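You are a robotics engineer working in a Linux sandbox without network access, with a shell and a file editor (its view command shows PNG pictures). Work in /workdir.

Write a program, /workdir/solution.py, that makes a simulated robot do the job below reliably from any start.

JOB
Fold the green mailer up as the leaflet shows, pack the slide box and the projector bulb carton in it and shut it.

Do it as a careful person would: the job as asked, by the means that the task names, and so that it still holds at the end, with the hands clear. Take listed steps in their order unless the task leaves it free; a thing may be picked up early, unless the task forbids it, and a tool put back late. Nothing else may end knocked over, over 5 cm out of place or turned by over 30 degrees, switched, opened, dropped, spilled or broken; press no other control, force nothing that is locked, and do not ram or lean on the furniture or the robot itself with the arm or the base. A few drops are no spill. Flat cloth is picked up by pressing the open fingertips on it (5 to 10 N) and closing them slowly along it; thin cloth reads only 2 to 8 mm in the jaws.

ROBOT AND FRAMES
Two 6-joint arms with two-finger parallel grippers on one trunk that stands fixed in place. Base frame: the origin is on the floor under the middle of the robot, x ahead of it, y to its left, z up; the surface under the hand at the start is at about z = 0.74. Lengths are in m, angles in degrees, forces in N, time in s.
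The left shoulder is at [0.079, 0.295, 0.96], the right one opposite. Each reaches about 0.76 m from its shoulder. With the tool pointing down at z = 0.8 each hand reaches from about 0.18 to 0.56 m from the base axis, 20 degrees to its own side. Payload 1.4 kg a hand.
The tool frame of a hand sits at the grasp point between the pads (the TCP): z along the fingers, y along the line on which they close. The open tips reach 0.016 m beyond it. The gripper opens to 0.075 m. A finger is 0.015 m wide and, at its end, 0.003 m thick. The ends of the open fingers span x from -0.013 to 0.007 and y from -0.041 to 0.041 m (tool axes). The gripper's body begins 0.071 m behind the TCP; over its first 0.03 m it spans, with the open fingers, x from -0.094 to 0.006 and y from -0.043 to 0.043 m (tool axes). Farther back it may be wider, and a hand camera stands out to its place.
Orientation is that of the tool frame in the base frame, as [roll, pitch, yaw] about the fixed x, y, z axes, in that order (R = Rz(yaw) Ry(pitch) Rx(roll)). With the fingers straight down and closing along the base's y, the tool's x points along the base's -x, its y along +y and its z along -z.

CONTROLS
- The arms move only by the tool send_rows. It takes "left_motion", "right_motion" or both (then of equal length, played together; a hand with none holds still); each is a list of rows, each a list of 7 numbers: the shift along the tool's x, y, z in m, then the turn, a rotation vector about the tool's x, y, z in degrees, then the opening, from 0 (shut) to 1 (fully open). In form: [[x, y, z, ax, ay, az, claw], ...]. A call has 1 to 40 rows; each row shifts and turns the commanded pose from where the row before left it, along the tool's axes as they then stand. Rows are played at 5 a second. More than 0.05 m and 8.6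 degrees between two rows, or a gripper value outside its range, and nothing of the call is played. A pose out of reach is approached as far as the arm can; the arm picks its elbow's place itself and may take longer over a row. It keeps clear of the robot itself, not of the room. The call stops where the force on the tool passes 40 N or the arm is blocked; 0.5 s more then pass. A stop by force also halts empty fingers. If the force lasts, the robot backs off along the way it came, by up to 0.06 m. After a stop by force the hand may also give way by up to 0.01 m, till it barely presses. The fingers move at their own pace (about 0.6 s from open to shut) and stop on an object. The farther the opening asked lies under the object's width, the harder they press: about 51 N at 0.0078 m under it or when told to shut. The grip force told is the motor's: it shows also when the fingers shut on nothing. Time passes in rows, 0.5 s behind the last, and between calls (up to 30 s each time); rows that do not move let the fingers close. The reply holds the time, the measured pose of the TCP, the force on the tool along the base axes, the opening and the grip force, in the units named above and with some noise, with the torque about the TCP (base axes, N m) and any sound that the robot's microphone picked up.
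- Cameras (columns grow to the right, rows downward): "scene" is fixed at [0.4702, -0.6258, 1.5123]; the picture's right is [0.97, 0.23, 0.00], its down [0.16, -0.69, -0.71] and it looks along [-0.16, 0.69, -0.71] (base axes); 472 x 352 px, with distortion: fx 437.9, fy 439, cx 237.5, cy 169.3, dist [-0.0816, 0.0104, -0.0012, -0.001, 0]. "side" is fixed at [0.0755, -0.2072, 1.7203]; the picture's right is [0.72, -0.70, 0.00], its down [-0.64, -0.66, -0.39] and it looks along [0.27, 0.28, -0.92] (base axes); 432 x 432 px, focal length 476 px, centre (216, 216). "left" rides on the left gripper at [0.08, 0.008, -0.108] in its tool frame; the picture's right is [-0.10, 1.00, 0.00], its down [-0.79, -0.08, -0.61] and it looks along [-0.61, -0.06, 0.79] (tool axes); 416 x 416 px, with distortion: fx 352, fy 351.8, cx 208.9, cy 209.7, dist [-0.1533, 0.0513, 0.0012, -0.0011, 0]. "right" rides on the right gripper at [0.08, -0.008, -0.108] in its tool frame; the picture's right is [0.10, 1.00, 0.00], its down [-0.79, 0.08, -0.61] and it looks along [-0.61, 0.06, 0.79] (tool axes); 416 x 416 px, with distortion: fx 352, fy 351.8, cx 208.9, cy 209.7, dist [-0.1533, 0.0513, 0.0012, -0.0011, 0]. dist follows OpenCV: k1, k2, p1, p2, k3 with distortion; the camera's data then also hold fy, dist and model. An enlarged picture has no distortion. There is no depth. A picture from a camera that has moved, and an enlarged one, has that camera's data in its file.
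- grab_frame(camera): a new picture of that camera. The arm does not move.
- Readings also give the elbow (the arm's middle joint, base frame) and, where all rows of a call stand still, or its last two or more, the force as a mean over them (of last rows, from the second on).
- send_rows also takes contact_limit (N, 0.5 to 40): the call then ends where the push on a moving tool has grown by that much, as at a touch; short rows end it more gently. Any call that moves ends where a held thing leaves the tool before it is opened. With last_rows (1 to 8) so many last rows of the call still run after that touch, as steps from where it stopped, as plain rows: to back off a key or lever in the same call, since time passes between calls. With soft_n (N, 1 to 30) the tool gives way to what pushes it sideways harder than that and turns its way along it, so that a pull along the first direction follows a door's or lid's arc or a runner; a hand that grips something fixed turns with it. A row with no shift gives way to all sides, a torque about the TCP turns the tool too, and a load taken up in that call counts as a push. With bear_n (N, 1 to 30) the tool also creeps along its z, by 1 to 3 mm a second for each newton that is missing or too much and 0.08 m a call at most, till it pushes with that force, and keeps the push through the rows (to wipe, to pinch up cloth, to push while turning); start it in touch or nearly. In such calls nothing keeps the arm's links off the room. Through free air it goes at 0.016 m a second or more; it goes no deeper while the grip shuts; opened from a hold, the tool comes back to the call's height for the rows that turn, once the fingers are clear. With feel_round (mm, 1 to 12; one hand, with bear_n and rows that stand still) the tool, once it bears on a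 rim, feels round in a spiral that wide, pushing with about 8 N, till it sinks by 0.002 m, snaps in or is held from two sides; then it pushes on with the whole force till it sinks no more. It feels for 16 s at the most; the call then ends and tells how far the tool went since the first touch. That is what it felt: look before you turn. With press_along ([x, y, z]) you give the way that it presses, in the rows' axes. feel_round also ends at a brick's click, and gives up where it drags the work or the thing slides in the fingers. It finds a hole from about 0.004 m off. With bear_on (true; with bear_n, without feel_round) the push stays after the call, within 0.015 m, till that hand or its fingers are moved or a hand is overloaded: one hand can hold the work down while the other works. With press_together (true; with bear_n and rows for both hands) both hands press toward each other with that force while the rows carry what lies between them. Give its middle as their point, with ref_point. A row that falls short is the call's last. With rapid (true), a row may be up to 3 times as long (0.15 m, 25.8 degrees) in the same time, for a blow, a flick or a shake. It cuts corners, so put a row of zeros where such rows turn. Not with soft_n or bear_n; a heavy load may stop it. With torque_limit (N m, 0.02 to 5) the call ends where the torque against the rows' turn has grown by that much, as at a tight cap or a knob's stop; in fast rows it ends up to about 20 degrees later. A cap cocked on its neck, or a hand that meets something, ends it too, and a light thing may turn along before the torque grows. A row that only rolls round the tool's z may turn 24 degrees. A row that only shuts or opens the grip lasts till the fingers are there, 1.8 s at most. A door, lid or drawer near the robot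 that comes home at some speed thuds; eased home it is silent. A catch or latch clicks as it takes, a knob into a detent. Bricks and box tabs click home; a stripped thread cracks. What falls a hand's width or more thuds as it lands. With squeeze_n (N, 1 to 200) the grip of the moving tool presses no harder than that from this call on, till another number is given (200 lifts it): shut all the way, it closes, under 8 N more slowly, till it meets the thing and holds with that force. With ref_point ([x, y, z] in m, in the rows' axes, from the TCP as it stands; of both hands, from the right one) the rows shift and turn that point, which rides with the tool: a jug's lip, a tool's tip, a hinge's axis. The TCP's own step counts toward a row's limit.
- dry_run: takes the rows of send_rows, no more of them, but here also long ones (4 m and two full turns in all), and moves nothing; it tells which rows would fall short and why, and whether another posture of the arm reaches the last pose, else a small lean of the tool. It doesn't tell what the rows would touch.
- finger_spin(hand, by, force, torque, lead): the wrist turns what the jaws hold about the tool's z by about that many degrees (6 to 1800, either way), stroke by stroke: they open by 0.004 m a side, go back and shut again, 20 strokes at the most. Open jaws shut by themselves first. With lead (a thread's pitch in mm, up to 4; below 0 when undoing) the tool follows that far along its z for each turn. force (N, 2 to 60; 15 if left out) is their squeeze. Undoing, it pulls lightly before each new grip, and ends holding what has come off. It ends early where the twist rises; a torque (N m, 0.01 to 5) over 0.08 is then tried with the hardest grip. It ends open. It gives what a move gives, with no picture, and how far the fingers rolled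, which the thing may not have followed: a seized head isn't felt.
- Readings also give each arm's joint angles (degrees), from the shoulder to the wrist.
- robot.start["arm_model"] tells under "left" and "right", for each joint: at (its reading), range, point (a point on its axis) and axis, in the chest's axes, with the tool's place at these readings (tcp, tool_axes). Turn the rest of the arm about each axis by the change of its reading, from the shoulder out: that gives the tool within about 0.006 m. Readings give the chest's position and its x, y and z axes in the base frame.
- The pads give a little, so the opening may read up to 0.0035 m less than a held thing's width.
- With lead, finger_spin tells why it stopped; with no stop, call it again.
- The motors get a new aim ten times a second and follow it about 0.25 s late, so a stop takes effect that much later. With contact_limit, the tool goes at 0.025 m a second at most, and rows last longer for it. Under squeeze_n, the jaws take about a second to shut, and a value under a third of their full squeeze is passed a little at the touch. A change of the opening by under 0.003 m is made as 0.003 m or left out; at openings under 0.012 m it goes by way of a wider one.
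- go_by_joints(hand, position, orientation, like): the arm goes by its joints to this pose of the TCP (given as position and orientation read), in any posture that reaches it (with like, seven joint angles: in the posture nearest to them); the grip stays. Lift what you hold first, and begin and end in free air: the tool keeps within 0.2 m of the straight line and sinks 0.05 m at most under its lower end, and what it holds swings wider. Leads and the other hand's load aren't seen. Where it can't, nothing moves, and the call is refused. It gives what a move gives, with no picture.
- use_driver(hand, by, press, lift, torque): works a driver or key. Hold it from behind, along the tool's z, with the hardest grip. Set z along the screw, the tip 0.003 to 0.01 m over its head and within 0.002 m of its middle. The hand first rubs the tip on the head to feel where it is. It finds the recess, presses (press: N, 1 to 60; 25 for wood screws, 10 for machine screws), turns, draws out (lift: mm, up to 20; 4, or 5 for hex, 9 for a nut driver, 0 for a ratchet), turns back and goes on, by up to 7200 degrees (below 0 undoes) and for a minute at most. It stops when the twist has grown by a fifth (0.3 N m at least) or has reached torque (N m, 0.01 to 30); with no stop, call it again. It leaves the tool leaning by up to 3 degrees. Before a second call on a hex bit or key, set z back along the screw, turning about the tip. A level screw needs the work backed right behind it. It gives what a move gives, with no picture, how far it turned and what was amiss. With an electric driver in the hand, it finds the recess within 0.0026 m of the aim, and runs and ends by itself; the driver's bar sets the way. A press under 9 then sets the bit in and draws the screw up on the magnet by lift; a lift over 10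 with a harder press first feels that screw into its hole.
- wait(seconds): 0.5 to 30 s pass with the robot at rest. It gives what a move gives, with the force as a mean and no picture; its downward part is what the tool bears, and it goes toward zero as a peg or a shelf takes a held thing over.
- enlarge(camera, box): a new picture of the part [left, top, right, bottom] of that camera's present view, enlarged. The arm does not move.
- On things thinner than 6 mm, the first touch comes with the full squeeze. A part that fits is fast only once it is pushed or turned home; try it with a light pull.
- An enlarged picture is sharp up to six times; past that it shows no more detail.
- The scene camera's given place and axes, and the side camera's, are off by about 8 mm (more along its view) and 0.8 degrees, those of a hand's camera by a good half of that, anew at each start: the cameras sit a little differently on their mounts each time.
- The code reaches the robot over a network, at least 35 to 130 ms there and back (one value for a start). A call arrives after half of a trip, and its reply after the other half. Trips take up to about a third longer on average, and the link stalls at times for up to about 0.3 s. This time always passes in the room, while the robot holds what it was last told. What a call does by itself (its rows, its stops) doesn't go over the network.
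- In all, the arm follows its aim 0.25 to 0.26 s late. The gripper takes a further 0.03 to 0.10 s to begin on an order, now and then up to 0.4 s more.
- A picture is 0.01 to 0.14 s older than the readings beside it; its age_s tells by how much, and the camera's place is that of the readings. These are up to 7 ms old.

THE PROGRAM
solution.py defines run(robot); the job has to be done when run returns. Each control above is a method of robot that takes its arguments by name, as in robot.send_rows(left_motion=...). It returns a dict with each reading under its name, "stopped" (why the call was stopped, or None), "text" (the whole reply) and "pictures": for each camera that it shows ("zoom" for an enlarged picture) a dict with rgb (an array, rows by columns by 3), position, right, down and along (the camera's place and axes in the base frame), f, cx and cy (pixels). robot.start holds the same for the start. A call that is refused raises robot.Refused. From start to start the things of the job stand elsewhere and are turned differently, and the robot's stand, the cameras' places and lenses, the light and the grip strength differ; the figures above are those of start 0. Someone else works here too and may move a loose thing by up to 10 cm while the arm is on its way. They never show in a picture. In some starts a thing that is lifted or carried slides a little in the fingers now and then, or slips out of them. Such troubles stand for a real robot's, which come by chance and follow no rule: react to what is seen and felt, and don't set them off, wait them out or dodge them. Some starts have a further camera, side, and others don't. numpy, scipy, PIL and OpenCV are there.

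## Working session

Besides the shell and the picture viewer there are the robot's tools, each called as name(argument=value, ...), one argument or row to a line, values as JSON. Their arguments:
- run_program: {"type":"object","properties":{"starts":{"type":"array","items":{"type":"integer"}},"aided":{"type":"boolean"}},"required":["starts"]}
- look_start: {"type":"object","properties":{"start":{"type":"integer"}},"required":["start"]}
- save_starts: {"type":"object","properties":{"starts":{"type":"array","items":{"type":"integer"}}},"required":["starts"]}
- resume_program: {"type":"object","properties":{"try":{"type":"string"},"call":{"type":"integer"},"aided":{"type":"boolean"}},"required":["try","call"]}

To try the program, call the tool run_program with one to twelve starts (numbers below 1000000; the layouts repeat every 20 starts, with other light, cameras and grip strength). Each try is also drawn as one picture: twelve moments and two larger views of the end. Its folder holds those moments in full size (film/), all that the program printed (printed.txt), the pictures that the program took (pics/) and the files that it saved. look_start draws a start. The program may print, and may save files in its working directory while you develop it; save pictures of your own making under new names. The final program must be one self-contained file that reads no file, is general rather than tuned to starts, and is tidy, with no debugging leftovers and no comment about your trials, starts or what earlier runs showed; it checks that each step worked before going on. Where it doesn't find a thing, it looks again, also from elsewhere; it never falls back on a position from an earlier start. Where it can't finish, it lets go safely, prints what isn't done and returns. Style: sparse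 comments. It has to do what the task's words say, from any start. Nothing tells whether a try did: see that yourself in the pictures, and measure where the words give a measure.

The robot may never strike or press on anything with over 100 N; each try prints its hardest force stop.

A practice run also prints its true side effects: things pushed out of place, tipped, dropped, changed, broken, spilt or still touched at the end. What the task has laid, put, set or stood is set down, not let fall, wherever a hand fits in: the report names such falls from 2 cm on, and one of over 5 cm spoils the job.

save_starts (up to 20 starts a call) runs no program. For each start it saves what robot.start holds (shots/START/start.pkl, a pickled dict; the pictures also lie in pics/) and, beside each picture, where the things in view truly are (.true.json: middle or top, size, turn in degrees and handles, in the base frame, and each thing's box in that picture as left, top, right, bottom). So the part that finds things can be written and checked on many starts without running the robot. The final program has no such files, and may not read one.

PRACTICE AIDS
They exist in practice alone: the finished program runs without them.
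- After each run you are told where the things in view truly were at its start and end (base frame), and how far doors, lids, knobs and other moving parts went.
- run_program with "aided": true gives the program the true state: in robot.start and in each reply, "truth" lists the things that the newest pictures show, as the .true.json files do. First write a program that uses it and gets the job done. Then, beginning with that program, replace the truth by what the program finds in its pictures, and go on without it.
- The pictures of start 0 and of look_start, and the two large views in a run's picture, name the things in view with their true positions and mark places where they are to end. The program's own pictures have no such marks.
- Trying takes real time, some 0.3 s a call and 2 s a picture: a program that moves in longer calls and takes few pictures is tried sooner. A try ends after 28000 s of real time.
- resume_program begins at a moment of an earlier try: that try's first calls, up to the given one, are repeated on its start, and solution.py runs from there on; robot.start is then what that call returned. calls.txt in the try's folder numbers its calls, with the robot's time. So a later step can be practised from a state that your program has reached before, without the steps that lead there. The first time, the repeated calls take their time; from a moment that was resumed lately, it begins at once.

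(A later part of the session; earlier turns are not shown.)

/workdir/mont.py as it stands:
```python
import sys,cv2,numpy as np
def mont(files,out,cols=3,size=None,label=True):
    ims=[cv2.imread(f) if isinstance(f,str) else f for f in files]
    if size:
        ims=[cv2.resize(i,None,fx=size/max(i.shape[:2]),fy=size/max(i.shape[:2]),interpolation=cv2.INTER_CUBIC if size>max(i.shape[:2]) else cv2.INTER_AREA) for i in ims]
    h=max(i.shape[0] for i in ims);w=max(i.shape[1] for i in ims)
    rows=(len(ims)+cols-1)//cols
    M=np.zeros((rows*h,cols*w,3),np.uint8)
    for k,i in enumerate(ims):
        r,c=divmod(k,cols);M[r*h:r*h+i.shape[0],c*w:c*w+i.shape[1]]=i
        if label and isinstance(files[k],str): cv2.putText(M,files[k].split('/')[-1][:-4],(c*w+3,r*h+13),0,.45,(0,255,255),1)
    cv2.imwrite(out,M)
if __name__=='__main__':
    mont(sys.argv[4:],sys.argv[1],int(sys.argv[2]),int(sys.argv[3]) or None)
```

```bash
cd /workdir; sed -n 480,940p src/job.py
```

```text
            p = behind(-1, a, 64.6, -70, 5) + 12 * np.array([np.cos(flank), 0, -np.sin(flank)])
            force = fold_force(-1, a, 55, 10, np.interp(a, (10, 50, 80), (1.5, 0.7, 0.3)))
            return self.point("left", np.maximum(p, (-200, -100, 6)), lean(35, 21, X), 0, force)

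        self.drag(TRAY, 2.5)
        self.hold("right", -10, 150, lean(42, 0, X), 0.07)
        first, asked = self.angle["front"], 156 + 6 * attempt
        self.travel("left", pose(mm(-12, 0, 20)) @ finger(first).T, 0, 0.83)
        self.move("left", Goal(pose(-0.012 * X) @ finger(first).T), step=0.004)
        self.against("left", [finger(a) for a in np.linspace(first, asked, 2 + int((asked - first) / 7))])
        log('fold', 'left')
        self.arms.wait(14)
        self.against("left", [slack(finger(a)) for a in np.linspace(asked, 65, 5)[1:]])
        self.see({"front": (20, 100)})
        self.rise("left", 0.06)

    def front_wall(self):
        self.insist(self.pry_front, {"front": 15}, 7)
        self.loose = ["back", "front"]
        self.insist(self.over_front, {"front": 77}, 3)

    def ear(self, side, wall):
        """Turns an ear in and presses it against its wall, so that it springs back to about square.
        Only the fingertip touches it, low down, as the wall would give otherwise."""
        (end, off), name = (1, 5) if wall == "back" else (-1, -10), f"left {wall} ear"
        tilts, yaws = ((-5, -5, 0, 19), (45, 55, 75, 75)) if wall == "back" else ((12, 12, 3, -10), (70,) * 4)

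        def finger(a, shift=(0, 0, 0)):
            T = panel_poses(np.eye(4), {wall: 78, name: a})[name]
            tilt, yaw = (np.interp(a, (0, 45, 100, 160), k) for k in (tilts, yaws))
            p = np.maximum(1000 * at(T, mm(end * 69, 112, -6)), (-99, 0, 15)) + shift
            force = np.interp(a, (-10, 10, 50, 80, 170), (0, 3, 3, 1.8, 1.8))
            return self.point(side, p, rot(X, -37) @ rot(Y, -tilt) @ rot(Z, yaw) @ lean(0), 0, force * T[:3, 2])

        self.move(side, finger(-25, (0, 75, 80)), finger(-25, (off, 42, 28)))
        self.move(side, finger(-25, (off, 0, 0)), finger(-20), step=0.015)
        self.against(side, [finger(a) for a in np.linspace(-10, 175, 21)])
        log('ear', side)
        self.arms.wait(2)
        self.against(side, [slack(finger(a)) for a in np.linspace(175, 70, 12)[1:]] + [slack(finger(65, (0, 65, 85)))])
        self.see({f"{side} {wall} ear": (0, 130), wall: (50, 90)})

    def ears(self):
        """The other hand stands in the box, where its fingers also keep the walls from passing upright."""
        def step(attempt):
            holder, R = other(side), lean(15, 0, X)
            if not self.holds(holder):
                self.drag(TRAY, 2)
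                self.move(side, self.point(side, (-30, 210, 120), lean(30)))
                self.rise(holder, max(0, 0.84 - self.arms[holder].aim[2, 3]))
                self.move(holder, self.point(holder, (-5, 120, 100), R, 0.05), self.point(holder, (0, 45, 90), R))
                self.hold(holder, 0, 45, R, FULL)
                self.see()
            self.ear(side, wall)

        self.unload("right", 0.09)
        for side in SIDES[::-1]:
            for wall in ("back", "front"):
                self.insist(step, {f"{side} {wall} ear": 80}, 3)
            self.unload(other(side), 0.09)

    def pinch_front(self, side):
        """Takes the front wall between the pads and holds it upright."""
        def grip(a, up=0, gap=None, push=0, back=0):
            R = rot(Y, a - 90 - back) @ lean(24, 0, X)
            return self.point(side, behind(-1, a, 44, 48, 0) - up * R[:, 2], R, gap, (0, 0, -push))

        first = self.angle["front"]
        back = np.clip(first - 72, 0, 17)
        self.move(side, grip(first, 65, 0.04, back=back), grip(first, back=back), grip(first, back=back / 6))
        self.move(side, Goal(gap=0), rest=6, squeeze_n=30)
        log('pinched', side)
        self.move(side, grip(first, push=4), grip(89, push=8), turn=4)
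        self.angle["front"] = 89
        self.see()

    def prop_back(self, side):
        def finger(a, v=69, off=4, f=0):
            return self.point(side, behind(1, a, 48, v, off), aimed(77, 9), 0, (-f, 0, 0))

        clear, first = self.point(side, (10, 165, 90), lean(42, 18), 0), min(78, self.angle["back"] - 2)
        self.move(side, clear, finger(first, 150, 12), finger(first, off=10), step=0.02)
        self.move(side, finger(90, f=2), step=0.004, rest=4)
        self.move(side, finger(76, off=6), step=0.004)
        self.move(side, finger(76, 150, 12), clear, step=0.02)
        self.see({"back": (60, 92)})

    def raise_flap(self, side):
        """The holder tips the mailer, so that a finger gets under the side flap. It stands the flap up and bends it over the ears."""
        holder, (outer, top, inner) = other(side), side_creases(side)
        level, bear, sign = self.arms[holder].aim, self.arms[holder].push[2] * Z, 1 if side == "left" else -1
        bend = min(60, self.angle[top] + self.angle[inner])

        def arc(centre, a, r, force, out=42, near=24):
            c, s = np.cos(np.radians(a)), np.sin(np.radians(a))
            return self.point(side, (-30, centre[0] + r * c, centre[1] + r * s), lean(out, near), 0, (0, -s * force, c * force))

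        def lifting(a, r):
            return arc((83.3, 0), a, r, np.interp(a, (3, 25), (0, 1.1)), np.interp(a, (20, 70), (52, 42)), np.interp(a, (10, 50), (10, 24)))

        self.move(side, self.point(side, (-30, 238, 70), lean(52, 10), 0))
        tipped = about(at(self.frame, mm(0, -sign * 83.3, 0)), self.frame[:3, 0], 6.5 * sign) @ level
        self.arms.go({holder: Goal(tipped, push=-Z), side: lifting(2.5, 150)}, step=0.015, turn=2, rest=2)
        self.move(side, lifting(3, 123), step=0.01)
        self.arms.go({holder: Goal(level, push=bear), side: lifting(5, 121)}, step=0.008, turn=2)
        self.angle.update({c: max(5, self.angle[c]) for c in (outer, top, inner)})
        self.see({outer: (0, self.angle[outer] + 15)})
        self.against(side, [lifting(a + bend / 2, 118 * np.cos(np.radians(bend / 2))) for a in range(15, 90, 10)])
        self.against(side, [arc((83.3, 65), a, 51, 2) for a in np.linspace(90 + bend, 165, 6)])
        self.angle.update({outer: 90, top: 72, inner: max(12, self.angle[inner])})
        self.see({outer: (0, 100), top: (0, 100)})
        if self.angle[outer] < 75 or self.angle[top] < 45:
            raise Trouble(f"the {side} flap has not come up")

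    def sweep_in(self, side):
        """The other hand takes the flap over and sweeps the inner wall down, with the first one behind the outer wall."""
        sweeper = other(side)
        if self.holds(sweeper):
            self.move(sweeper, Goal(gap=0.03, push=0 * Z), rest=2, squeeze_n=200)
            self.rise(sweeper, 0.075)
        self.move(sweeper, self.point(sweeper, (-20, 10, 120), lean(20, 23), 0), self.point(sweeper, (-3, -27, 105), lean(20, 23)))
        self.move(sweeper, self.point(sweeper, (-3, -25, 68), lean(20, 23), 0, (0, 0, -2)), step=0.01)
        R = lean(42, 24)
        self.move(side, self.point(side, (-30, 55, 100), R, 0), self.point(side, (-10, 108, 85), R), self.point(side, (-10, 96, 45), R), step=0.02)
        self.see({side + " top": (40, 110)})
        for v, z, out, push, back in ((-26, 40, 25, (0, -2), 0), (-45, 18, 30, (-1, -1), 1), (-64, 11, 38, (-3, -1), 3)):
            self.arms.go({sweeper: self.point(sweeper, (-10, v, z), lean(out, 23), 0, (0, *push)), side: self.point(side, (-10, 88, 40), R, 0, (0, -back, 0))}, step=0.012)
            log('in', sweeper)

    def clamp(self, side):
        """The two hands squeeze the walls onto the ears. The one inside then draws its wall down and plants itself on the base."""
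        sweeper, R = other(side), lean(42, 24)
        for z, push, back in ((11, (-6, 0), 6), (11, (-10, 0), 10), (11, (-12, 0), 12), (5, (-8, -6), 8), (5, (-4, -10), 2)):
            self.arms.go({sweeper: self.point(sweeper, (-10, -72, z), lean(40, 24), 0, (0, *push)), side: self.point(side, (-10, 88, 22), R, 0, (0, -back, 0))}, step=0.012, rest=2)
            log('in', sweeper)
        self.move(side, Goal(push=0 * Z), self.point(side, (-10, 115, 70), R))
        self.angle.update({side + " top": 81, side + " inner": 95})
        self.see()

    def presser(self, side, z, push=(0, 0), v=78, u=-12):
        return self.point(side, (u, v, z), lean(17, 24), 0.004, (0, *push))

    def seat(self, side):
        """Presses on the top strip while the other hand keeps the tab over its slot."""
        sweeper = other(side)
        self.move(side, self.presser(side, 110, v=130), self.presser(side, 85))
        self.move(side, self.presser(side, 71), self.presser(side, 69, (0, -6)), step=0.005, rest=2)
        for f, b, z, d in ((6, 4, 5, 4), (10, 5, 10, 0), (14, 5, 12, 0), (18, 5, 12, 0), (18, 1, 12, 0)):
            if not self.arms.clicks:
                self.arms.go({sweeper: self.point(sweeper, (-8, -73, z), lean(42, 24), 0, (0, -b, -d)), side: self.presser(side, 69, (-0.5 * b, -f))}, rest=4)
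                log(f'seat {f} {self.arms.clicks}', side)

    def latch(self, side):
        """Works the inner wall home till its tab is heard to click. The hand on top holds the box down while the other leaves it."""
        sweeper = other(side)

        def inside(p, out, down=0):
            return self.point(sweeper, p, lean(out, 24), 0, (0, 0, -down))

        for attempt in range(3):
            if attempt:
                self.arms.go({sweeper: inside((-10, -72, 5), 40, 10), side: self.presser(side, 69, (0, -6))})
                self.move(side, self.presser(side, 70), self.presser(side, 90), self.presser(side, 110, v=130))
                self.see()
                self.move(side, self.point(side, (-10, 110, 70), lean(42, 24), 0), self.point(side, (-10, 90, 22), lean(42, 24)), step=0.015)
            self.clamp(side)
            if not self.arms.clicks and self.angle["back"] < 87:
                self.prop_back(side)
            self.seat(side)
            if self.arms.clicks:
                break
        self.arms.go({sweeper: inside((-10, -68, 9), 41), side: self.presser(side, 68, (0, -15))}, rest=2)
        log('pressed', side)
        self.move(sweeper, inside((-11, -55, 25), 40), inside((-12, -10, 80), 35), step=0.012)
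        log('out', sweeper)
        self.move(sweeper, inside((-10, 50, 110), 25), inside((-20, 150, 120), 25))
        self.rise(side, 0.05)
        self.move(side, self.point(side, (-20, 150, 120), lean(25, 20)))
        self.angle.update({f"{side} front ear": 90, f"{side} back ear": 90, **dict(zip(side_creases(side), (90, 86, 93)))})
        self.see({side + " outer": (40, 92)})

    def side_wall(self, side):
        """Rolls a side wall. It is done when its tab has clicked and it stands with the hands off."""
        outer, top, inner = side_creases(side)
        for attempt in range(4):
            with self.attempt({outer: (0, 92)}):
                if self.angle[outer] < 80:
                    if attempt:
                        self.see({outer: (0, 80), top: (0, 80), inner: (0, 80)})
                    self.arms.clicks = 0
                    self.bring(other(side), 1.5)
                    if self.angle["back"] < 78:
                        self.prop_back(side)
                    self.raise_flap(side)
                self.sweep_in(side)
                self.latch(side)
            if self.angle[outer] >= 80 and self.arms.clicks:
                return
        if self.angle[outer] < 80:
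            raise Trouble(f"the {side} wall does not stay rolled")
        print(f"The {side} wall stands, but its tab was not heard to click.")

    def left_wall(self):
        self.side_wall("left")

    def right_wall(self):
        self.side_wall("right")
        self.angle.update(front=89.5, back=90)
        self.loose = []

    def in_box(self, name, floor):
        """Whether the item is seen lying in the box, if need be from above."""
        place = self.frame @ pose(mm(4, 0, 0) + floor * Z, rot(Z, 90))
        found = self.spot_item(name, place)
        for side in SIDES:
            if not found:
                beside, above = (self.point(side, (-40, v, 135), lean(0, 0, X), FULL) for v in (215, 90))
                self.move(side, beside, above, rest=2)
                found = self.spot_item(name, place)
                self.move(side, beside)
        return found

    def lay_in(self, name, floor):
        """Sets an item down in the box, with the hand tipped back a little to stay off the lid."""
        def spot(yaw, u=7, v=0, z=0):
            return self.frame @ pose(mm(u, v, z + 3) + floor * Z, rot(Y, -5) @ rot(Z, yaw))

        def plan(T):
            side = "left" if T[1, 3] > self.frame[1, 3] else "right"
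            self.make_way(other(side))
            for G in grasps(True) + grasps():
                for yaw in (90, -90):
                    if self.reaches(side, T @ G, spot(yaw) @ G):
                        return side, G, yaw
            raise Trouble(f"the {name} is out of reach")

        def through(*places, step):
            self.move(side, *[Goal(spot(yaw, *p) @ G) for p in places], step=step)

        side, G, yaw = self.pick(name, plan)
        sign, over, low = (1 if side == "left" else -1), 80 - 1000 * floor, 22 - 1000 * floor
        beside = spot(yaw, -45, sign * 245, low)
        unturned = pose(beside[:3, 3], self.item[name][:3, :3])
        self.travel(side, (unturned if self.reaches(side, unturned @ G) else beside) @ G, height=0.772)
        through((-45, sign * 235, low), step=0.025)
        self.see()
        through((-35, sign * 190, low + 5), (-30, sign * 160, over), (-30, sign * 30, over), (-12, 0, over), (-10, 0, over - 25), step=0.025)
        through((5, 0, 10), step=0.012)
        self.put(side, spot(yaw) @ G)
        through((5, 0, 15), step=0.005)
        through((-10, 0, over - 20), (-25, 0, over + 10), (-30, sign * 200, over + 20), step=0.02)
        self.see()

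    def stow(self, name, floor):
        for attempt in range(6):
            with self.attempt():
                self.shift(SIDES[attempt % 2], 3.5)
                if attempt and self.in_box(name, floor):
                    return
                if attempt:
                    self.find(name)
                if attempt == 5 or Ground([rectangle(self.frame, mm(-55, -85), mm(55, 85))]).around(footprint(name, self.item[name])) == 0:
                    break
                self.lay_in(name, floor)
        raise Trouble(f"the {name} does not lie in the box")

    def pack(self):
        self.stow("slide box", HALF)
        self.stow("bulb carton", HALF + SIZE["slide box"][2])

    def bring(self, side, leeway=1.0):
        """Takes the box by its front wall, slides it to its place and keeps hold of it."""
        a = self.arms[side]
        if not self.holds(side):
            self.make_way(other(side))
            self.pinch_front(side)
        for attempt in range(4):
            if self.lies(BOX, leeway + attempt / 2):
                return
            self.move(side, Goal(push=unit(BOX[:3, 3] - self.frame[:3, 3]) - Z), Goal(BOX @ inv(self.frame) @ a.true()), step=0.012, turn=3, rest=2)
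            self.press(side, 8)
            self.frame = BOX
            self.see()
        raise Trouble("the box does not slide into place")

    def let_go(self, side, back=0.07, tilt=12):
        if self.holds(side):
            a = self.arms[side]
            self.move(side, Goal(gap=0.02, push=0 * Z), rest=2, squeeze_n=200)
            T = about(at(a.aim, TIP), self.frame[:3, 1], -tilt) @ a.aim
            self.move(side, Goal(T), Goal(T @ pose(-back * Z)))

    def shift(self, side, leeway=1.0):
        """Sees to it that the box is in its place, and that this hand is off it."""
        if not self.lies(BOX, leeway):
            self.bring(side)
        self.let_go(side)

    def pinch_lid(self, side):
        R = aimed(55, 0, -90)
        self.move(side, self.point(side, (-10, 190, 170), aimed(40, 10, -45), 0.03), *[self.point(side, (53, 48, 125) - d * R[:, 2], R) for d in (100, 0)])
        self.move(side, Goal(gap=0), rest=6, squeeze_n=50)
        self.press(side, 5)
        self.see()

    def overfold(self, side, name, spot, table, asked, force, give=0.0):
        """Bends a flap of the lid far over with a fingertip at that spot of the blank, so that it springs back to about square.
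        The lid may give by so many degrees meanwhile."""
        def finger(a, shift=(0, 0, 0), give=0.0):
            T = panel_poses(np.eye(4), {"back": 89.5, "lid": np.interp(a, (0, 25, 70, 110), (0, give, give, 0)), name: a})[name]
            R = aimed(*(np.interp(a, (0, 30, 90, 120, 150, 170), k) for k in table))
            return self.point(side, 1000 * at(T, mm(*spot, -5)) + shift, R, 0, np.interp(a, (-10, 10), (0, force)) * T[:3, 2])

        self.move(side, finger(-15, (-50, 150, 30)), finger(-15, (0, 100, 20)), finger(-15))
        for part in np.array_split(np.linspace(-10, asked, asked // 9), 4):
            self.against(side, [finger(a, give=give) for a in part])
            log(f'over {part[-1]:.0f}', side)
        self.arms.wait(2)
        self.against(side, [slack(finger(a)) for a in np.linspace(asked, 0.4 * asked, 11)[1:]] + [slack(finger(0.37 * asked, (-10, 110, 30)))])

    def look_at_wing(self, side):
        """From above and in line with it, as from the side a wing is green on green."""
        R = rot(Z, 30) @ lean(0, 14)
        way = [self.point(side, (-30, 175, 170), aimed(30, 15)), self.point(side, (-38, 125, 200), R)]
        self.move(side, *way, self.point(side, (-35, 92, 200), R), rest=2)
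        self.angle[f"{side} wing"] = 97
        self.see({f"{side} wing": (0, 130), "lid": (-15, 25)})
        self.move(side, *way[::-1])

    def tuck(self, attempt):
        if not self.holds("right"):
            self.shift("right", 1.5)
            self.pinch_lid("right")
        self.overfold("left", "tuck", (216.5 + 46, 5), TUCK_POSTURES, 102 + 4 * attempt, 4.4, 5)
        self.see({"tuck": (0, 130)})

    def left_wing(self, attempt):
        if not self.holds("right"):
            self.pinch_lid("right")
        self.overfold("left", "left wing", (116.7 + 50, 72 + 38), WING_POSTURES, 175, 2.8)
        self.look_at_wing("left")

    def right_wing(self, attempt):
        self.bring("left")
        self.overfold("right", "left wing", (116.7 + 50, 72 + 38), WING_POSTURES, 175, 2.8, 10 if self.angle["right wing"] < 20 else 3)
        self.look_at_wing("right")

    def lid_flaps(self):
        self.insist(self.tuck, {"tuck": 45})
        self.insist(self.left_wing, {"left wing": 88})
        self.let_go("right", 0.1, 0)
        self.insist(self.right_wing, {"right wing": 88}, 5)
        with self.attempt():
            self.shift("left")

    def lay_lid(self):
        """Two fingertips grip the lid and the tuck across their crease, which keeps the tuck bent in. They turn with the lid
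        till the tuck is behind the front wall. Returns the spot where the one on the lid has got to."""
        def fork(lid, bend, force=4.8, off=0.0, up=0.0):
            P = panel_poses(np.eye(4), {"back": 89.5, "lid": lid, "tuck": bend})
            along, _, normal = P["lid"][:3, :3].T
            q = 1000 * at(P["tuck"], mm(216.5 + np.interp(bend, (60, 105), (37, 33)), 8, -1.5))
            R = rot(Y, min(26 - lid - 0.53 * (bend - 116), 25 - 0.4 * lid)) @ lean(38, 0, X)
            if first > 20:
                force, off = force * np.interp(lid - first, (5, 25), (0.45, 1)), off * (up > 0)
            gap = (off + 1.5 + (q - 1000 * at(P["lid"], mm(216.5, 0, 0))) @ normal) / -(R[:, 1] @ normal) / 1000
            return self.point("left", q + up * along, R, gap, force * np.array([0.1, 0, -1]), pad(-gap) + mm(5, 0, 0))

        first, R, bend = self.angle["lid"], lean(38, 0, X), 118
        self.move("left", self.point("left", (-80, 70, 180), R), self.point("left", (-60, 40, 222), R), fork(first, 60, 0, 8, 38), fork(first, 60, 0, 8, 10))
        self.move("left", fork(first, 82, 2.5, 8), fork(first + 2, 104, 4.8, 6), fork(first + 5, 110, 5, 3), step=0.005, rest=2)
        log('engaged', "left")
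        for lid in np.linspace(min(first + 8, 45), 45, 3):
            for _ in range(3):
                self.move("left", fork(lid, bend), step=0.006, turn=3, rest=3)
                log(f'lid {lid:.0f} {bend:.0f}', "left")
                self.angle["tuck"] = 116
                self.see({"lid": (-10, 70), "tuck": (68, 124)})
                if self.angle["tuck"] > 112 or bend > 135:
                    break
                bend += 7
        self.move("left", *[fork(lid, bend) for lid in (52, 58, 65)], step=0.006, turn=3, rest=2)
        log('laid', "left")
        self.angle["tuck"] = 106
        self.see({"lid": (40, 92), "tuck": (58, 106)})
        return at(inv(lid_pose(self.angle["lid"])), self.where("left", pad(self.arms["left"].opening)) / 1000)[:2]

    def reopen(self):
        """A finger under the tuck pushes the lid upright again, while the other hand holds a side wall down."""
        def hook(lid, v=35, under=11, force=0.0):
            T = panel_poses(np.eye(4), {"back": 89.5, "lid": lid, "tuck": tuck})["tuck"]
            return self.point("left", 1000 * at(T, mm(216.5 + 48, v, under)), aimed(80, 2, lid + tuck - 90), 0, -force * T[:3, 2])

        def thumb(v, z, force=0):
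            return self.point("right", (-8, v, z), lean(22, 10), 0.004, (0, 0, -force))

        first, tuck = self.angle["lid"], self.angle["tuck"]
        self.move("right", thumb(150, 110), thumb(92, 82))
        self.move("right", thumb(81, 72), thumb(80, 68, 4), thumb(80, 68, 15), step=0.004)
        self.move("left", self.point("left", (-60, 170, 120), aimed(55, 5, 0), 0), hook(first, 120, 14), hook(first, under=14), step=0.02)
        tuck -= 10
        self.move("left", *[hook(a, force=2.5) for a in np.linspace(first, -8, 10)], rest=8)
        log('opened', "left")
        self.move("left", hook(10), hook(36), hook(36, 140), step=0.012)
        self.move("right", thumb(80, 68), thumb(100, 90))
        self.watch(*SIDES)
        self.locate({"lid": (0, 64), "tuck": (30, 66)})

    def shut(self, attempt):
        """Lays the lid over and presses it home with one fingertip."""
        def thumb(a, force, gap=FULL, up=0):
            return self.point("left", 1000 * at(lid_pose(a), (*spot, -HALF)) + up * Z, lean(12, 0, X), gap, -force * Z, pad(gap))

        self.watch("right")
        if attempt:
            self.see({"lid": (0, 92), "tuck": (40, 106)})
        if self.angle["lid"] > 64 or self.angle["lid"] > 55 and self.angle["tuck"] > 90:
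            spot = mm(171, 8)
            self.travel("left", thumb(self.angle["lid"], 0, up=15).T, FULL, 0.88)
        else:
            if self.angle["lid"] > 30:
                self.reopen()
            spot = self.lay_lid()
            if self.angle["tuck"] < 88:
                raise Trouble("the tuck has missed the box")
            self.move("left", thumb(self.angle["lid"], 6, self.arms["left"].opening), thumb(self.angle["lid"] + 2, 6), step=0.006, turn=4, rest=2)
        self.see({"lid": (40, 92)})
        self.move("left", thumb(84, 6), thumb(91, 10), step=0.006, rest=2)
        self.angle["tuck"] = 90
        log('lid', "left")
        self.move("left", thumb(90, 0), step=0.001)
        self.rise("left", 0.06)
        self.watch("left")
        self.arms.wait(3)
        self.see({"lid": (20, 92)})

    def close(self):
        self.insist(self.shut, {"lid": 86})
        self.retire(*SIDES)


STEPS = (("find the blank", Job.survey), ("make room", Job.square), ("lift the back wall", Job.raise_back), ("fold the back wall", Job.back_wall),
         ("fold the front wall", Job.front_wall), ("turn the ears in", Job.ears), ("roll the left wall", Job.left_wall),
         ("roll the right wall", Job.right_wall), ("pack the slide box and the bulb carton", Job.pack),
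         ("fold the tuck and the wings", Job.lid_flaps), ("shut the lid", Job.close))


def run(robot):
    job = Job(robot)
    for k, (what, step) in enumerate(STEPS):
        try:
            step(job)
        except Exception as trouble:
            print(f"Stopped, as {trouble}. Not done: {'; '.join(left for left, _ in STEPS[k:])}.")
            with suppress(Exception):
                job.withdraw()
            return
        print(f"Done: {what}.")
```

```bash
cd /workdir; cat src/arms.py src/tools.py src/devkit.py; cat ed.py lg.sh st.sh b.sh
```

```text
STIFF = np.array([80.0, 80, 80, 10, 10, 10])
FLEX = np.array([0, 0.01, 0.16, 0.33, 0, 0])
SLACK = np.array([0.13, 0.36, 0.16, 0.2, 0.23, 0.17])
FULL = 0.075
TIP = mm(0, 0, 16)


class Trouble(Exception):
    pass


class Arm:
    """One arm: turns true poses into commands, and readings into true poses."""

    def __init__(self, side, start):
        self.side = side
        self.kin = Kin(start["arm_model"][side], np.array(start["chest position"]))
        self.offset, self.stand = np.zeros(6), np.eye(4)
        self.update(start)
        self.gap, self.cmd, self.adrift = self.opening, self.read, False
        self.taken = None  # where the item in the hand came from
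        self.resync()
        self.trail = [self.aim]

    def resync(self):
        self.push, self.way = np.zeros((2, 6))
        self.aim = self.true()
        self.aim_q = self.solve(self.aim)[0]

    def update(self, reply):
        s = self.side
        self.read = pose(reply[s + "_position"], Rot.from_euler("xyz", reply[s + "_orientation"], degrees=True).as_matrix())
        self.q = self.kin.solve(self.read)[0]
        self.force = np.array(reply.get(s + "_mean force", reply[s + "_contact_force"]))
        self.opening = reply[s + "_finger_gap"]

    def torques(self, q, push):
        """Joint torques from the arm's weight, and from a push: a force and a torque at the TCP."""
        F, p, a = self.kin.chain(q)
        centres = np.array([p[0], (p[1] + p[2]) / 2, (p[2] + p[3]) / 2, p[4], p[5], at(F, [-0.04, 0, -0.08])])
        weights = 9.81 * np.array([0, 1.2, 1.0, 0.5, 0.4, 0.7])
        moment = np.cumsum((weights[:, None] * centres)[::-1], 0)[::-1] - np.cumsum(weights[::-1])[::-1, None] * p
        return (a * np.cross(moment, -Z)).sum(1), np.cross(a, F[:3, 3] - p) @ push[:3] + a @ push[3:]

    def bent(self, q):
        return q + FLEX * np.subtract(*self.torques(q, self.push))

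    def true_q(self):
        return self.bent(self.q) + self.offset

    def true(self):
        return self.stand @ self.kin.chain(self.true_q())[0]

    def solve(self, T):
        return self.kin.solve(inv(self.stand) @ T)

    def raised(self, T, height):
        """T lifted to that height, or as near it as the arm reaches: a list of one pose or none."""
        lifts = np.arange(height - T[2, 3], 0, -0.02)
        return [P for P in (pose(Z * lift) @ T for lift in lifts) if self.solve(P)[1] > 4][:1]

    def long_roll(self, T):
        """The wrist's roll on the way to T, where it is so long that the shortest turn might go the wrong way round."""
        roll = (self.solve(T)[0] - self.aim_q)[5] * (self.kin.axis[5] @ self.kin.tool[:3, 2])
        return roll if abs(roll) > 130 else 0.0

    def order(self, T, gap, push, tip):
        """The command that takes the tool to the true pose T, where it pushes with that force. At the end of its reach it leans about its tip."""
        for _ in range(16):
            q, spare = self.solve(T)
            way = np.clip(self.way + (q - self.aim_q) / 0.08, -1, 1)
            weight, load = self.torques(q, push)
            motors = q - self.offset - FLEX * (weight - load) + np.degrees(load / STIFF) + SLACK * way
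            motors[5] += np.clip(np.clip(motors[5], self.kin.lo[5] + 2, self.kin.hi[5] - 2) - motors[5], -6, 6)
            cmd = self.kin.chain(motors)[0]
            if spare > -3 and self.kin.solve(cmd)[1] > 1.5:
                break
            T = about(at(T, tip), np.cross(T[:3, 2], (at(T, -10 * TIP) - self.kin.point[0]) * [1, 1, 0]), 1) @ T
        else:
            raise Trouble(f"the {self.side} hand cannot reach {T[:3, 3].round(3)}")
        self.trail = self.trail + [T] if push.any() else [T]
        self.aim, self.aim_q, self.way, self.gap, self.push = T, q, way, gap, push
        return cmd, gap

    def relative(self, orders):
        rows = []
        for cmd, gap in orders:
            D, self.cmd = inv(self.cmd) @ cmd, cmd
            rows.append([*map(float, D[:3, 3]), *map(float, turn_of(D[:3, :3])), float(np.clip(gap / FULL, 0, 1))])
        return rows


class Goal:
    """A tool pose, an opening and a push; what is None stays. The tool's point tip goes there in a line, and bears the push."""

    def __init__(self, T=None, gap=None, push=None, tip=TIP, twist=0.0):
        self.T, self.gap, self.push, self.tip, self.twist = T, gap, push, tip, twist


class Arms:
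    def __init__(self, robot):
        self.robot, self.now, self.clicks = robot, robot.start, 0
        self.arm = {s: Arm(s, robot.start) for s in SIDES}

    def __getitem__(self, side):
        return self.arm[side]

    def listen(self, reply):
        self.clicks += "click" in reply["text"]
        return reply

    def take(self, reply):
        self.now = self.listen(reply)
        for a in self.arm.values():
            a.update(reply)

    def wait(self, seconds):
        self.take(self.robot.wait(seconds=seconds))

    def go(self, paths, step=0.03, turn=7.5, rest=0, **options):
        """Moves the hands through their lists of goals, in step with each other."""
        paths = {s: p if isinstance(p, list) else [p] for s, p in paths.items()}
        plans = {s: copy(self[s]) for s in paths}
        rows = {s: [] for s in paths}
        for k in range(max(map(len, paths.values()))):
            legs, n = {}, 1
            for s, path in paths.items():
                a, g = plans[s], path[k] if k < len(path) else Goal()
                T = a.aim if g.T is None else g.T
                A, B, roll = a.aim @ pose(g.tip), T @ pose(g.tip), a.long_roll(T)
                push = a.push if g.push is None else np.r_[g.push, np.cross(B[:3, :3] @ g.tip, g.push) + g.twist * Z]
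                legs[s] = (A, B, roll, g.tip, np.r_[a.gap, a.push], np.r_[a.gap if g.gap is None else g.gap, push])
                n = max(n, np.linalg.norm(B[:3, 3] - A[:3, 3]) / step, np.linalg.norm(push - a.push) / 5,
                        50 * np.linalg.norm(turn_of(A[:3, :3].T @ blend(A, B, 0.02, roll)[:3, :3])) / turn)
            for f in np.linspace(0, 1, int(np.ceil(n - 1e-6)) + 1)[1:]:
                for s, (A, B, roll, tip, old, new) in legs.items():
                    mix = old + f * (new - old)
                    rows[s].append(plans[s].order(blend(A, B, f, roll) @ pose(-tip), mix[0], mix[1:], tip))
        for s in paths:
            vars(self[s]).update(vars(plans[s]))
        self.play({s: r + r[-1:] * rest for s, r in rows.items()}, **options)
        for a in map(self.arm.get, paths):
            if a.adrift and not a.push.any() and at(a.aim, TIP)[2] > 0.785:
                self.wait(0.5)
                log('drift')
                a.cmd, a.adrift = a.kin.chain(a.q + SLACK * a.way)[0], False

    def play(self, orders, **options):
        """Sends the commands. A call that ends because a row falls a little short, because card slips from the fingers or at a single jolt, goes on."""
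        jolts = 0
        while all(orders.values()):
            passed = {s: [self[s].cmd] + [cmd for cmd, _ in o] for s, o in orders.items()}
            rows = {s + "_motion": self[s].relative(o[:40]) for s, o in orders.items()}
            long = any(np.linalg.norm(r[:3]) > 0.049 or np.linalg.norm(r[3:6]) > 8.5 for rs in rows.values() for r in rs)
            self.take(self.robot.send_rows(**rows, **options, **({"rapid": True} if long else {})))
            stopped, done, fatal = self.now["stopped"], 40, False
            shorts = re.findall(r"(left|right) hand out of reach.*?row (\d+).*?short by ([\d.]+) m and ([\d.]+)", self.now["text"])
            if stopped:
                log_stop(stopped, orders)
                row, slipped = re.search(r"row (\d+)", stopped), "held thing" in stopped
                done, jolts = int(row[1]) if row else 40, jolts + (0.4 if slipped else 1)
                if slipped:
                    fatal = any(self[s].taken is not None for s in orders)
                    for s in orders:
                        self[s].taken = None
                else:
                    fatal = any(np.linalg.norm(self[s].push[:3]) > 19 for s in orders)
                    done = np.argmin(sum(np.linalg.norm([T[:3, 3] - self[s].read[:3, 3] for T in passed[s][:done]], axis=1) for s in orders))
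                fatal |= jolts > 1
                orders = self.resumed({s: o[min(done, len(o) - 1):] for s, o in orders.items()})
            else:
                if shorts:
                    log(f'SHORT {shorts} ' + re.search(r"out of reach(.{0,70})", self.now["text"])[1])
                    done, fatal = int(shorts[0][1]), any(float(m) > 0.02 or float(deg) > 12 for *_, m, deg in shorts)
                    for s in orders:
                        self[s].cmd = passed[s][done]
                for s, _, m, deg in shorts:
                    step = np.linalg.norm(misfit(*passed[s][done - 1:done + 1]).reshape(2, 3), axis=1) @ (500, 1)
                    back = min(1, (500 * float(m) + float(deg)) / (step + 1e-6))
                    self[s].cmd, self[s].adrift = blend(self[s].cmd, passed[s][done - 1], back), True
                orders = {s: o[done:] for s, o in orders.items()}
            if fatal:
                for s in orders:
                    self[s].resync()
                raise Trouble(f"a move ended early ({stopped or 'out of reach'})")

    def resumed(self, left_over):
        """A stop tells both hands to stay where they are. These orders ease them back into what they were doing."""
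        orders, count = {}, max(map(len, left_over.values()))
        for s, a in self.arm.items():
            rest = left_over.get(s, [(a.cmd, a.gap)] * count)
            orders[s] = [(blend(a.read, rest[0][0], f), rest[0][1]) for f in (0.35, 0.7)] + rest
            a.cmd, a.adrift = a.read, True
        return orders



MIRROR = np.diag([1.0, -1, 1, 1])


def other(side):
    return SIDES[1 - SIDES.index(side)]


def lean(out, near=0.0, closing=Y):
    """A left hand's orientation: from upright its wrist leans to the left by out and toward the robot by near."""
    return axes(-(rot(X, -out) @ rot(Y, -near) @ Z), closing)


def placed(p, R, tip=TIP):
    """The tool pose that has its point tip at p, which is in mm."""
    return pose(mm(*p) - R @ tip, R)


def sided(side, T):
    return T if side == "left" else MIRROR @ T @ MIRROR


def aimed(tilt, bearing=0.0, roll=0.0):
    """A left hand's orientation: the wrist is tilted from upright toward the left, and from there by bearing toward the robot.
    With no roll the fingers close in the plane of the tilt; a roll of 90 has the camera under the hand."""
    return rot(Z, bearing) @ rot(X, -tilt) @ rot(Z, -roll) @ np.diag([-1.0, 1, -1])


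import pickle, glob, os, builtins


def print(*a, **k):
    with open('log.txt', 'a') as f:
        builtins.print(*a, **k, file=f)


class Counted:
    def __init__(self, robot, n=0):
        self.robot, self.n, self.start, self.Refused, self.time = robot, n, robot.start, robot.Refused, robot.start['time']
        self.truth = {t['name']: t for t in robot.start.get('truth', [])}

    def __getattr__(self, name):
        def call(**k):
            self.n += 1
            r = getattr(self.robot, name)(**k)
            self.time = r.get('time', self.time)
            if name in ('grab_frame', 'enlarge'):
                self.truth.update({t['name']: t for t in r.get('truth', [])})
            else:
                self.truth = {}
            return r
        return call


_init = View.__init__
def _keep(self, *a):
    _init(self, *a)
    self.args = a
View.__init__ = _keep


def nick(n):
    return "".join(w[0].upper() if w in ("left", "right") else w[:2] for w in n.split())


def f3(v, k=1000):
    return "[" + " ".join(f"{x*k:.0f}" for x in v) + "]"


def true_frame():
    t = RB.truth.get("green mailer")
    return t and pose([*t["centre"][:2], 0.7415], rot(Z, (t["yaw"] + 180) % 180 - 90))


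def true_angles():
    return {t["name"][13:].replace(" wall top", " top").replace(" wall", "").replace("lid wing", "wing").replace(" flap", "").replace("lid tuck", "tuck"): t["now"]
            for t in RB.truth.values() if "now" in t and t["name"].startswith("green mailer ")}


def true_item(name):
    return next((pose([*t["centre"][:2], t["centre"][2] - .0095], rot(Z, t["yaw"])) for n, t in RB.truth.items() if n.endswith(name) and 'goal' not in n), None)


def gauge():
    return JOB.__dict__.get('gauge', np.eye(4))


def log(tag, s=None):
    if s is None:
        return print(tag)
    a, Mi = JOB.arms[s], inv(JOB.frame)
    print(tag, s[0], f3(at(Mi @ a.aim, TIP)), 'e', f3(at(Mi @ a.true(), TIP) - at(Mi @ a.aim, TIP)), f'g{a.opening*1000:.1f}', f3(a.force, 1) if np.linalg.norm(a.force) > 22 else '')


def log_stop(stopped, orders):
    import sys
    f, names = sys._getframe(1), []
    while f:
        names.append(f'{f.f_code.co_name}'); f = f.f_back
    print('STOP', stopped[8:80], '<'.join(names[2:6]), *[f"{s[0]} {f3(at(inv(JOB.frame) @ a.true(), TIP))} F{f3(a.force, 1)} q{f3(a.q, 1)}" for s, a in JOB.arms.arm.items() if s in orders])


def log_shot(s, on=True):
    if on:
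        v = JOB.eyes.grab(s)
        cv2.imwrite(f'shot_{RB.n:03d}.png', np.uint8(v.rgb[:, :, ::-1].clip(0, 255)))


def log_lean(n):
    if n > 7:
        print(f'~{n}', end=' ')


def log_see(views, frame, B, doubt, share):
    import sys
    F, A, before = true_frame(), true_angles(), (JOB.frame, JOB.angle)
    last = JOB.__dict__.setdefault('shown', dict.fromkeys(CREASES, 0.0))
    s = ' '.join(f"{nick(c)}={B[c]:.0f}" + (f"/{A[c]:.0f}" if c in A and abs(A[c] - B[c]) > 2.5 else '' if c in A else '?')
                 for c in CREASES if c in doubt or abs(A.get(c, B[c]) - last[c]) > 2.5 or abs(A.get(c, B[c]) - B[c]) > 12)
    last.update({c: A.get(c, B[c]) for c in CREASES if c in doubt or abs(A.get(c, B[c]) - last[c]) > 2.5})
    e = '' if F is None else misfit(gauge() @ F, frame)[[0, 1, 5]] * (1000, 1000, 1)
    f = sys._getframe(2)
    print(f' @{RB.n} {f.f_code.co_name}', f3(frame[:2, 3]), f'{swing(X, frame[:3, 0], Z):.0f}', ('E' + f3(e, 1)) if len(e) and np.abs(e).max() > 3.5 else '', f's{share:.1f}' if share < .55 else '', s)
    pickle.dump(([v.args for v in views], before, doubt, frame, B, RB.truth, gauge()), open(f'see_{RB.n:03d}.pkl', 'wb'))


def log_item(views, name, near, T, score):
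    G = true_item(name)
    e = None if G is None or T is None else misfit(gauge() @ G, T)
    print(f' @{RB.n} item', name[:5], f'{score:.2f}', None if T is None else f3(T[:3, 3]), '' if e is None else f3([*e[:3] * 1000, (e[5] + 90) % 180 - 90], 1))
    pickle.dump(([v.args for v in views], name, near, T, RB.truth, gauge()), open(f'item_{RB.n:03d}_{name[:2]}.pkl', 'wb'))


def log_survey(views, chi):
    F = true_frame()
    if F is not None:
        JOB.gauge = JOB.frame @ inv(F)
    print('survey', [sum(v.name == s for v in views) for s in SIDES], len(views), f'chi {np.median(chi):.2f} {chi.max():.2f}', '' if F is None else f3(misfit(F, JOB.frame)[[0, 1, 5]] * (1000, 1000, 1), 1),
          *[f3(JOB.arms[s].offset, 1) for s in SIDES])


def peek(p=(0, 0, 40), h=.2):
    for n in JOB.eyes.fixed:
        JOB.eyes.zoom(n, at(JOB.frame, mm(*p) + h * np.array(box((-1, 1), (-1, 1), (0,)))))


def save(name):
    arms = JOB.arms
    arms.wait(0.5)
    pickle.dump((RB.n, RB.time, name, {k: v for k, v in JOB.eyes.__dict__.items() if k not in ('robot', 'arms')}, {k: v for k, v in JOB.__dict__.items() if k not in ('arms', 'robot', 'eyes')},
                 {s: {k: v for k, v in arms[s].__dict__.items() if k != 'kin'} for s in SIDES}, MODEL), open(f'cp_{name}.pkl', 'wb'))
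    print(f'== {name} {RB.n} t={RB.time:.0f}')


def begin(robot, cls):
    """Returns the name of the last stage that is done."""
    global RB, JOB, MODEL
    done = None
    if robot.start['time'] > 0:
        cks = [pickle.load(open(f, 'rb')) for f in sorted(glob.glob('/workdir/runs/*/cp_*.pkl'), reverse=True)[:900]]
        best = min(cks, key=lambda ck: abs(ck[1] - robot.start['time']) / 10 + 300 * sum(np.abs(ck[5][s]['read'][:3, 3] - robot.start[s + '_position']).max() for s in SIDES))
        print('resuming', best[2], best[0], round(best[1] - robot.start['time'], 2))
        n, _, done, eyes, job, arms, MODEL = best
        robot.start['arm_model'], robot.start['pictures'] = MODEL, eyes['lens']
        RB = Counted(robot, n)
        JOB = cls(RB)
        JOB.__dict__.update(job)
        JOB.eyes.__dict__.update(eyes)
        for s in SIDES:
            JOB.arms[s].__dict__.update(arms[s])
    else:
        RB, MODEL = Counted(robot), robot.start['arm_model']
        JOB = cls(RB)
    return done


def run(robot):
    done = begin(robot, Job)
    stages = [s.__name__ for _, s in STEPS]
    stages = stages[stages.index(done) + 1:] if done else stages
    try:
        for name in stages[:stages.index(LAST) + 1] if LAST in stages else stages:
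            getattr(JOB, name)()
            save(name)
    except Trouble as e:
        print("TROUBLE", e)
        peek()
        JOB.withdraw()


def sub(f,a,b,n=1):
    f='src/'+f+'.py'; s=open(f).read(); assert s.count(a)>=1,(f,a); assert n==0 or s.count(a)==1,('many',f,a); open(f,'w').write(s.replace(a,b))
def method(f,name,new,indent='    '):
    import re
    f='src/'+f+'.py'; s=open(f).read()
    m=re.search(rf'^{indent}def {name}\(.*?(?=^{indent}[^\s]|^[^\s]|\Z)',s,re.S|re.M); assert m,name
    tail='\n\n' if indent else '\n\n\n'
    open(f,'w').write(s[:m.start()]+(new.strip('\n')+tail if new else '')+s[m.end():])
#!/bin/bash
# lg.sh run from_stage [to_stage] : part of each log
for d in runs/$1_start*; do echo "#### ${d##*_}"; awk -v a="$2" -v b="$3" 'BEGIN{p=(a=="")} p{print} $1=="=="&&$2==a{p=1} $1=="=="&&$2==b{exit}' $d/log.txt | cut -c1-170; done
#!/bin/bash
# st.sh run n : how each ended
for d in runs/$1_start*; do echo "#### ${d##*_} $(grep '==' $d/log.txt | tail -1) $(grep -i error $d/printed.txt | tail -1 | cut -c1-150)"; grep -v '^==\|^end' $d/log.txt | tail -${2:-1} | cut -c1-200; done
#!/bin/bash
# b.sh [last stage]
cat src/base.py src/model.py src/arms.py src/tools.py src/room.py src/sight.py src/eyes.py src/job.py src/devkit.py exp.py > solution.py
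echo "LAST = '$1'" >> solution.py
python3 -m pyflakes solution.py 2>/dev/null | head; python3 -c "import ast;ast.parse(open('solution.py').read())"
```

```bash
cd /workdir; ls runs/141_start205 runs/141_start205/film; ls runs/141_start205/pics | grep png | awk -F_ '$1>=285 && $1<=460' | tr '\n' ' '; echo; cat runs/141_start205/printed.txt; sed -n 285,440p runs/141_start205/calls.txt | cut -c1-150 | grep -v "grab_frame\|enlarge" | head -120
```

```text
runs/141_start205:
calls.txt
film
film.png
pics
printed.txt
solution.py

runs/141_start205/film:
00_0s.png
01_33s.png
02_55s.png
03_93s.png
04_133s.png
05_198s.png
06_257s.png
07_374s.png
08_519s.png
09_663s.png
10_723s.png
11_797s.png
285_left.png 286_zoom.png 294_zoom.png 295_right.png 296_left.png 297_zoom.png 304_zoom.png 305_right.png 306_left.png 307_zoom.png 314_zoom.png 315_right.png 316_left.png 317_zoom.png 323_zoom.png 324_right.png 325_left.png 326_zoom.png 330_zoom.png 331_right.png 332_left.png 333_zoom.png 338_zoom.png 339_right.png 340_left.png 341_zoom.png 346_zoom.png 347_right.png 348_left.png 349_zoom.png 353_zoom.png 354_right.png 355_left.png 361_zoom.png 362_right.png 363_left.png 364_zoom.png 374_zoom.png 375_left.png 376_zoom.png 385_zoom.png 386_right.png 387_left.png 388_zoom.png 397_zoom.png 398_zoom.png 399_scene.png 400_right.png 401_left.png 402_side.png 403_zoom.png 404_zoom.png 409_zoom.png 410_right.png 411_left.png 412_zoom.png 415_zoom.png 416_right.png 417_left.png 418_zoom.png 423_zoom.png 424_right.png 425_left.png 426_zoom.png 430_zoom.png 431_right.png 432_left.png 441_zoom.png 442_zoom.png 443_zoom.png 444_zoom.png 450_zoom.png 451_right.png 452_left.png 453_zoom.png 456_zoom.png 457_right.png 458_left.png 459_zoom.png 
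Done: find the blank.
Done: make room.
Done: lift the back wall.
Done: fold the back wall.
Done: fold the front wall.
Done: turn the ears in.
Drawing back, as the mailer is not where it should be.
Done: roll the left wall.
Drawing back, as the right flap has not come up.
Drawing back, as the right flap has not come up.
Drawing back, as the right flap has not come up.
Drawing back, as the right flap has not come up.
Stopped, as the right wall does not stay rolled. Not done: roll the right wall; pack the slide box and the bulb carton; fold the tuck and the wings; shut the lid.
287 466.8 s send_rows
288 467.8 s send_rows
293 472.2 s send_rows
294 475.0 s send_rows
295 476.4 s send_rows
296 479.2 s send_rows
301 481.6 s send_rows
302 483.6 s send_rows
303 484.9 s send_rows
304 486.3 s send_rows
309 489.6 s send_rows
310 491.4 s send_rows
314 495.2 s send_rows
315 496.6 s send_rows
316 500.2 s send_rows
317 501.6 s send_rows
318 503.8 s send_rows
323 506.3 s send_rows
324 507.6 s send_rows
325 508.6 s send_rows
326 510.0 s send_rows
327 511.2 s send_rows
328 512.4 s send_rows
329 513.8 s send_rows
330 515.2 s send_rows
331 516.4 s send_rows
335 518.6 s send_rows
336 520.6 s send_rows
337 522.2 s send_rows
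338 524.4 s send_rows
339 526.5 s send_rows
340 528.4 s send_rows
341 529.6 s send_rows
346 531.8 s send_rows
347 533.2 s send_rows
348 534.6 s send_rows
349 538.0 s send_rows
350 538.8 s send_rows
351 540.4 s send_rows
352 541.8 s send_rows
353 545.0 s send_rows
362 554.6 s send_rows
363 559.1 s send_rows
364 562.3 s send_rows
365 563.3 s send_rows
370 566.1 s send_rows
371 567.2 s send_rows
376 569.5 s send_rows
377 571.5 s send_rows
378 572.7 s send_rows
379 574.3 s send_rows
384 577.6 s send_rows
385 579.4 s send_rows
389 586.8 s send_rows
390 588.4 s send_rows
391 589.7 s send_rows
392 593.0 s send_rows
393 597.4 s send_rows
394 599.0 s send_rows
395 600.4 s send_rows
396 604.4 s send_rows
401 611.8 s send_rows
402 616.2 s send_rows
403 619.4 s send_rows
404 620.4 s send_rows
409 623.2 s send_rows
410 624.4 s send_rows
415 626.7 s send_rows
416 628.7 s send_rows
417 629.9 s send_rows
418 631.3 s send_rows
423 634.8 s send_rows
424 636.6 s send_rows
428 643.7 s send_rows
429 645.3 s send_rows
430 646.7 s send_rows
431 650.0 s send_rows
432 654.6 s send_rows
433 656.4 s send_rows
434 657.8 s send_rows
435 661.8 s send_rows
```

```bash
cd /workdir; P=runs/141_start205/pics; python3 mont.py v/a.png 5 330 $P/{286,294,304,314,323,330,338,346,353,361,374,385,397,403,409}_zoom.png; python3 mont.py v/b.png 5 330 $P/{297,307,317,326,333,341,349,364,376,388,398,404,412,418,426}_zoom.png
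```

```text
(no output)
```

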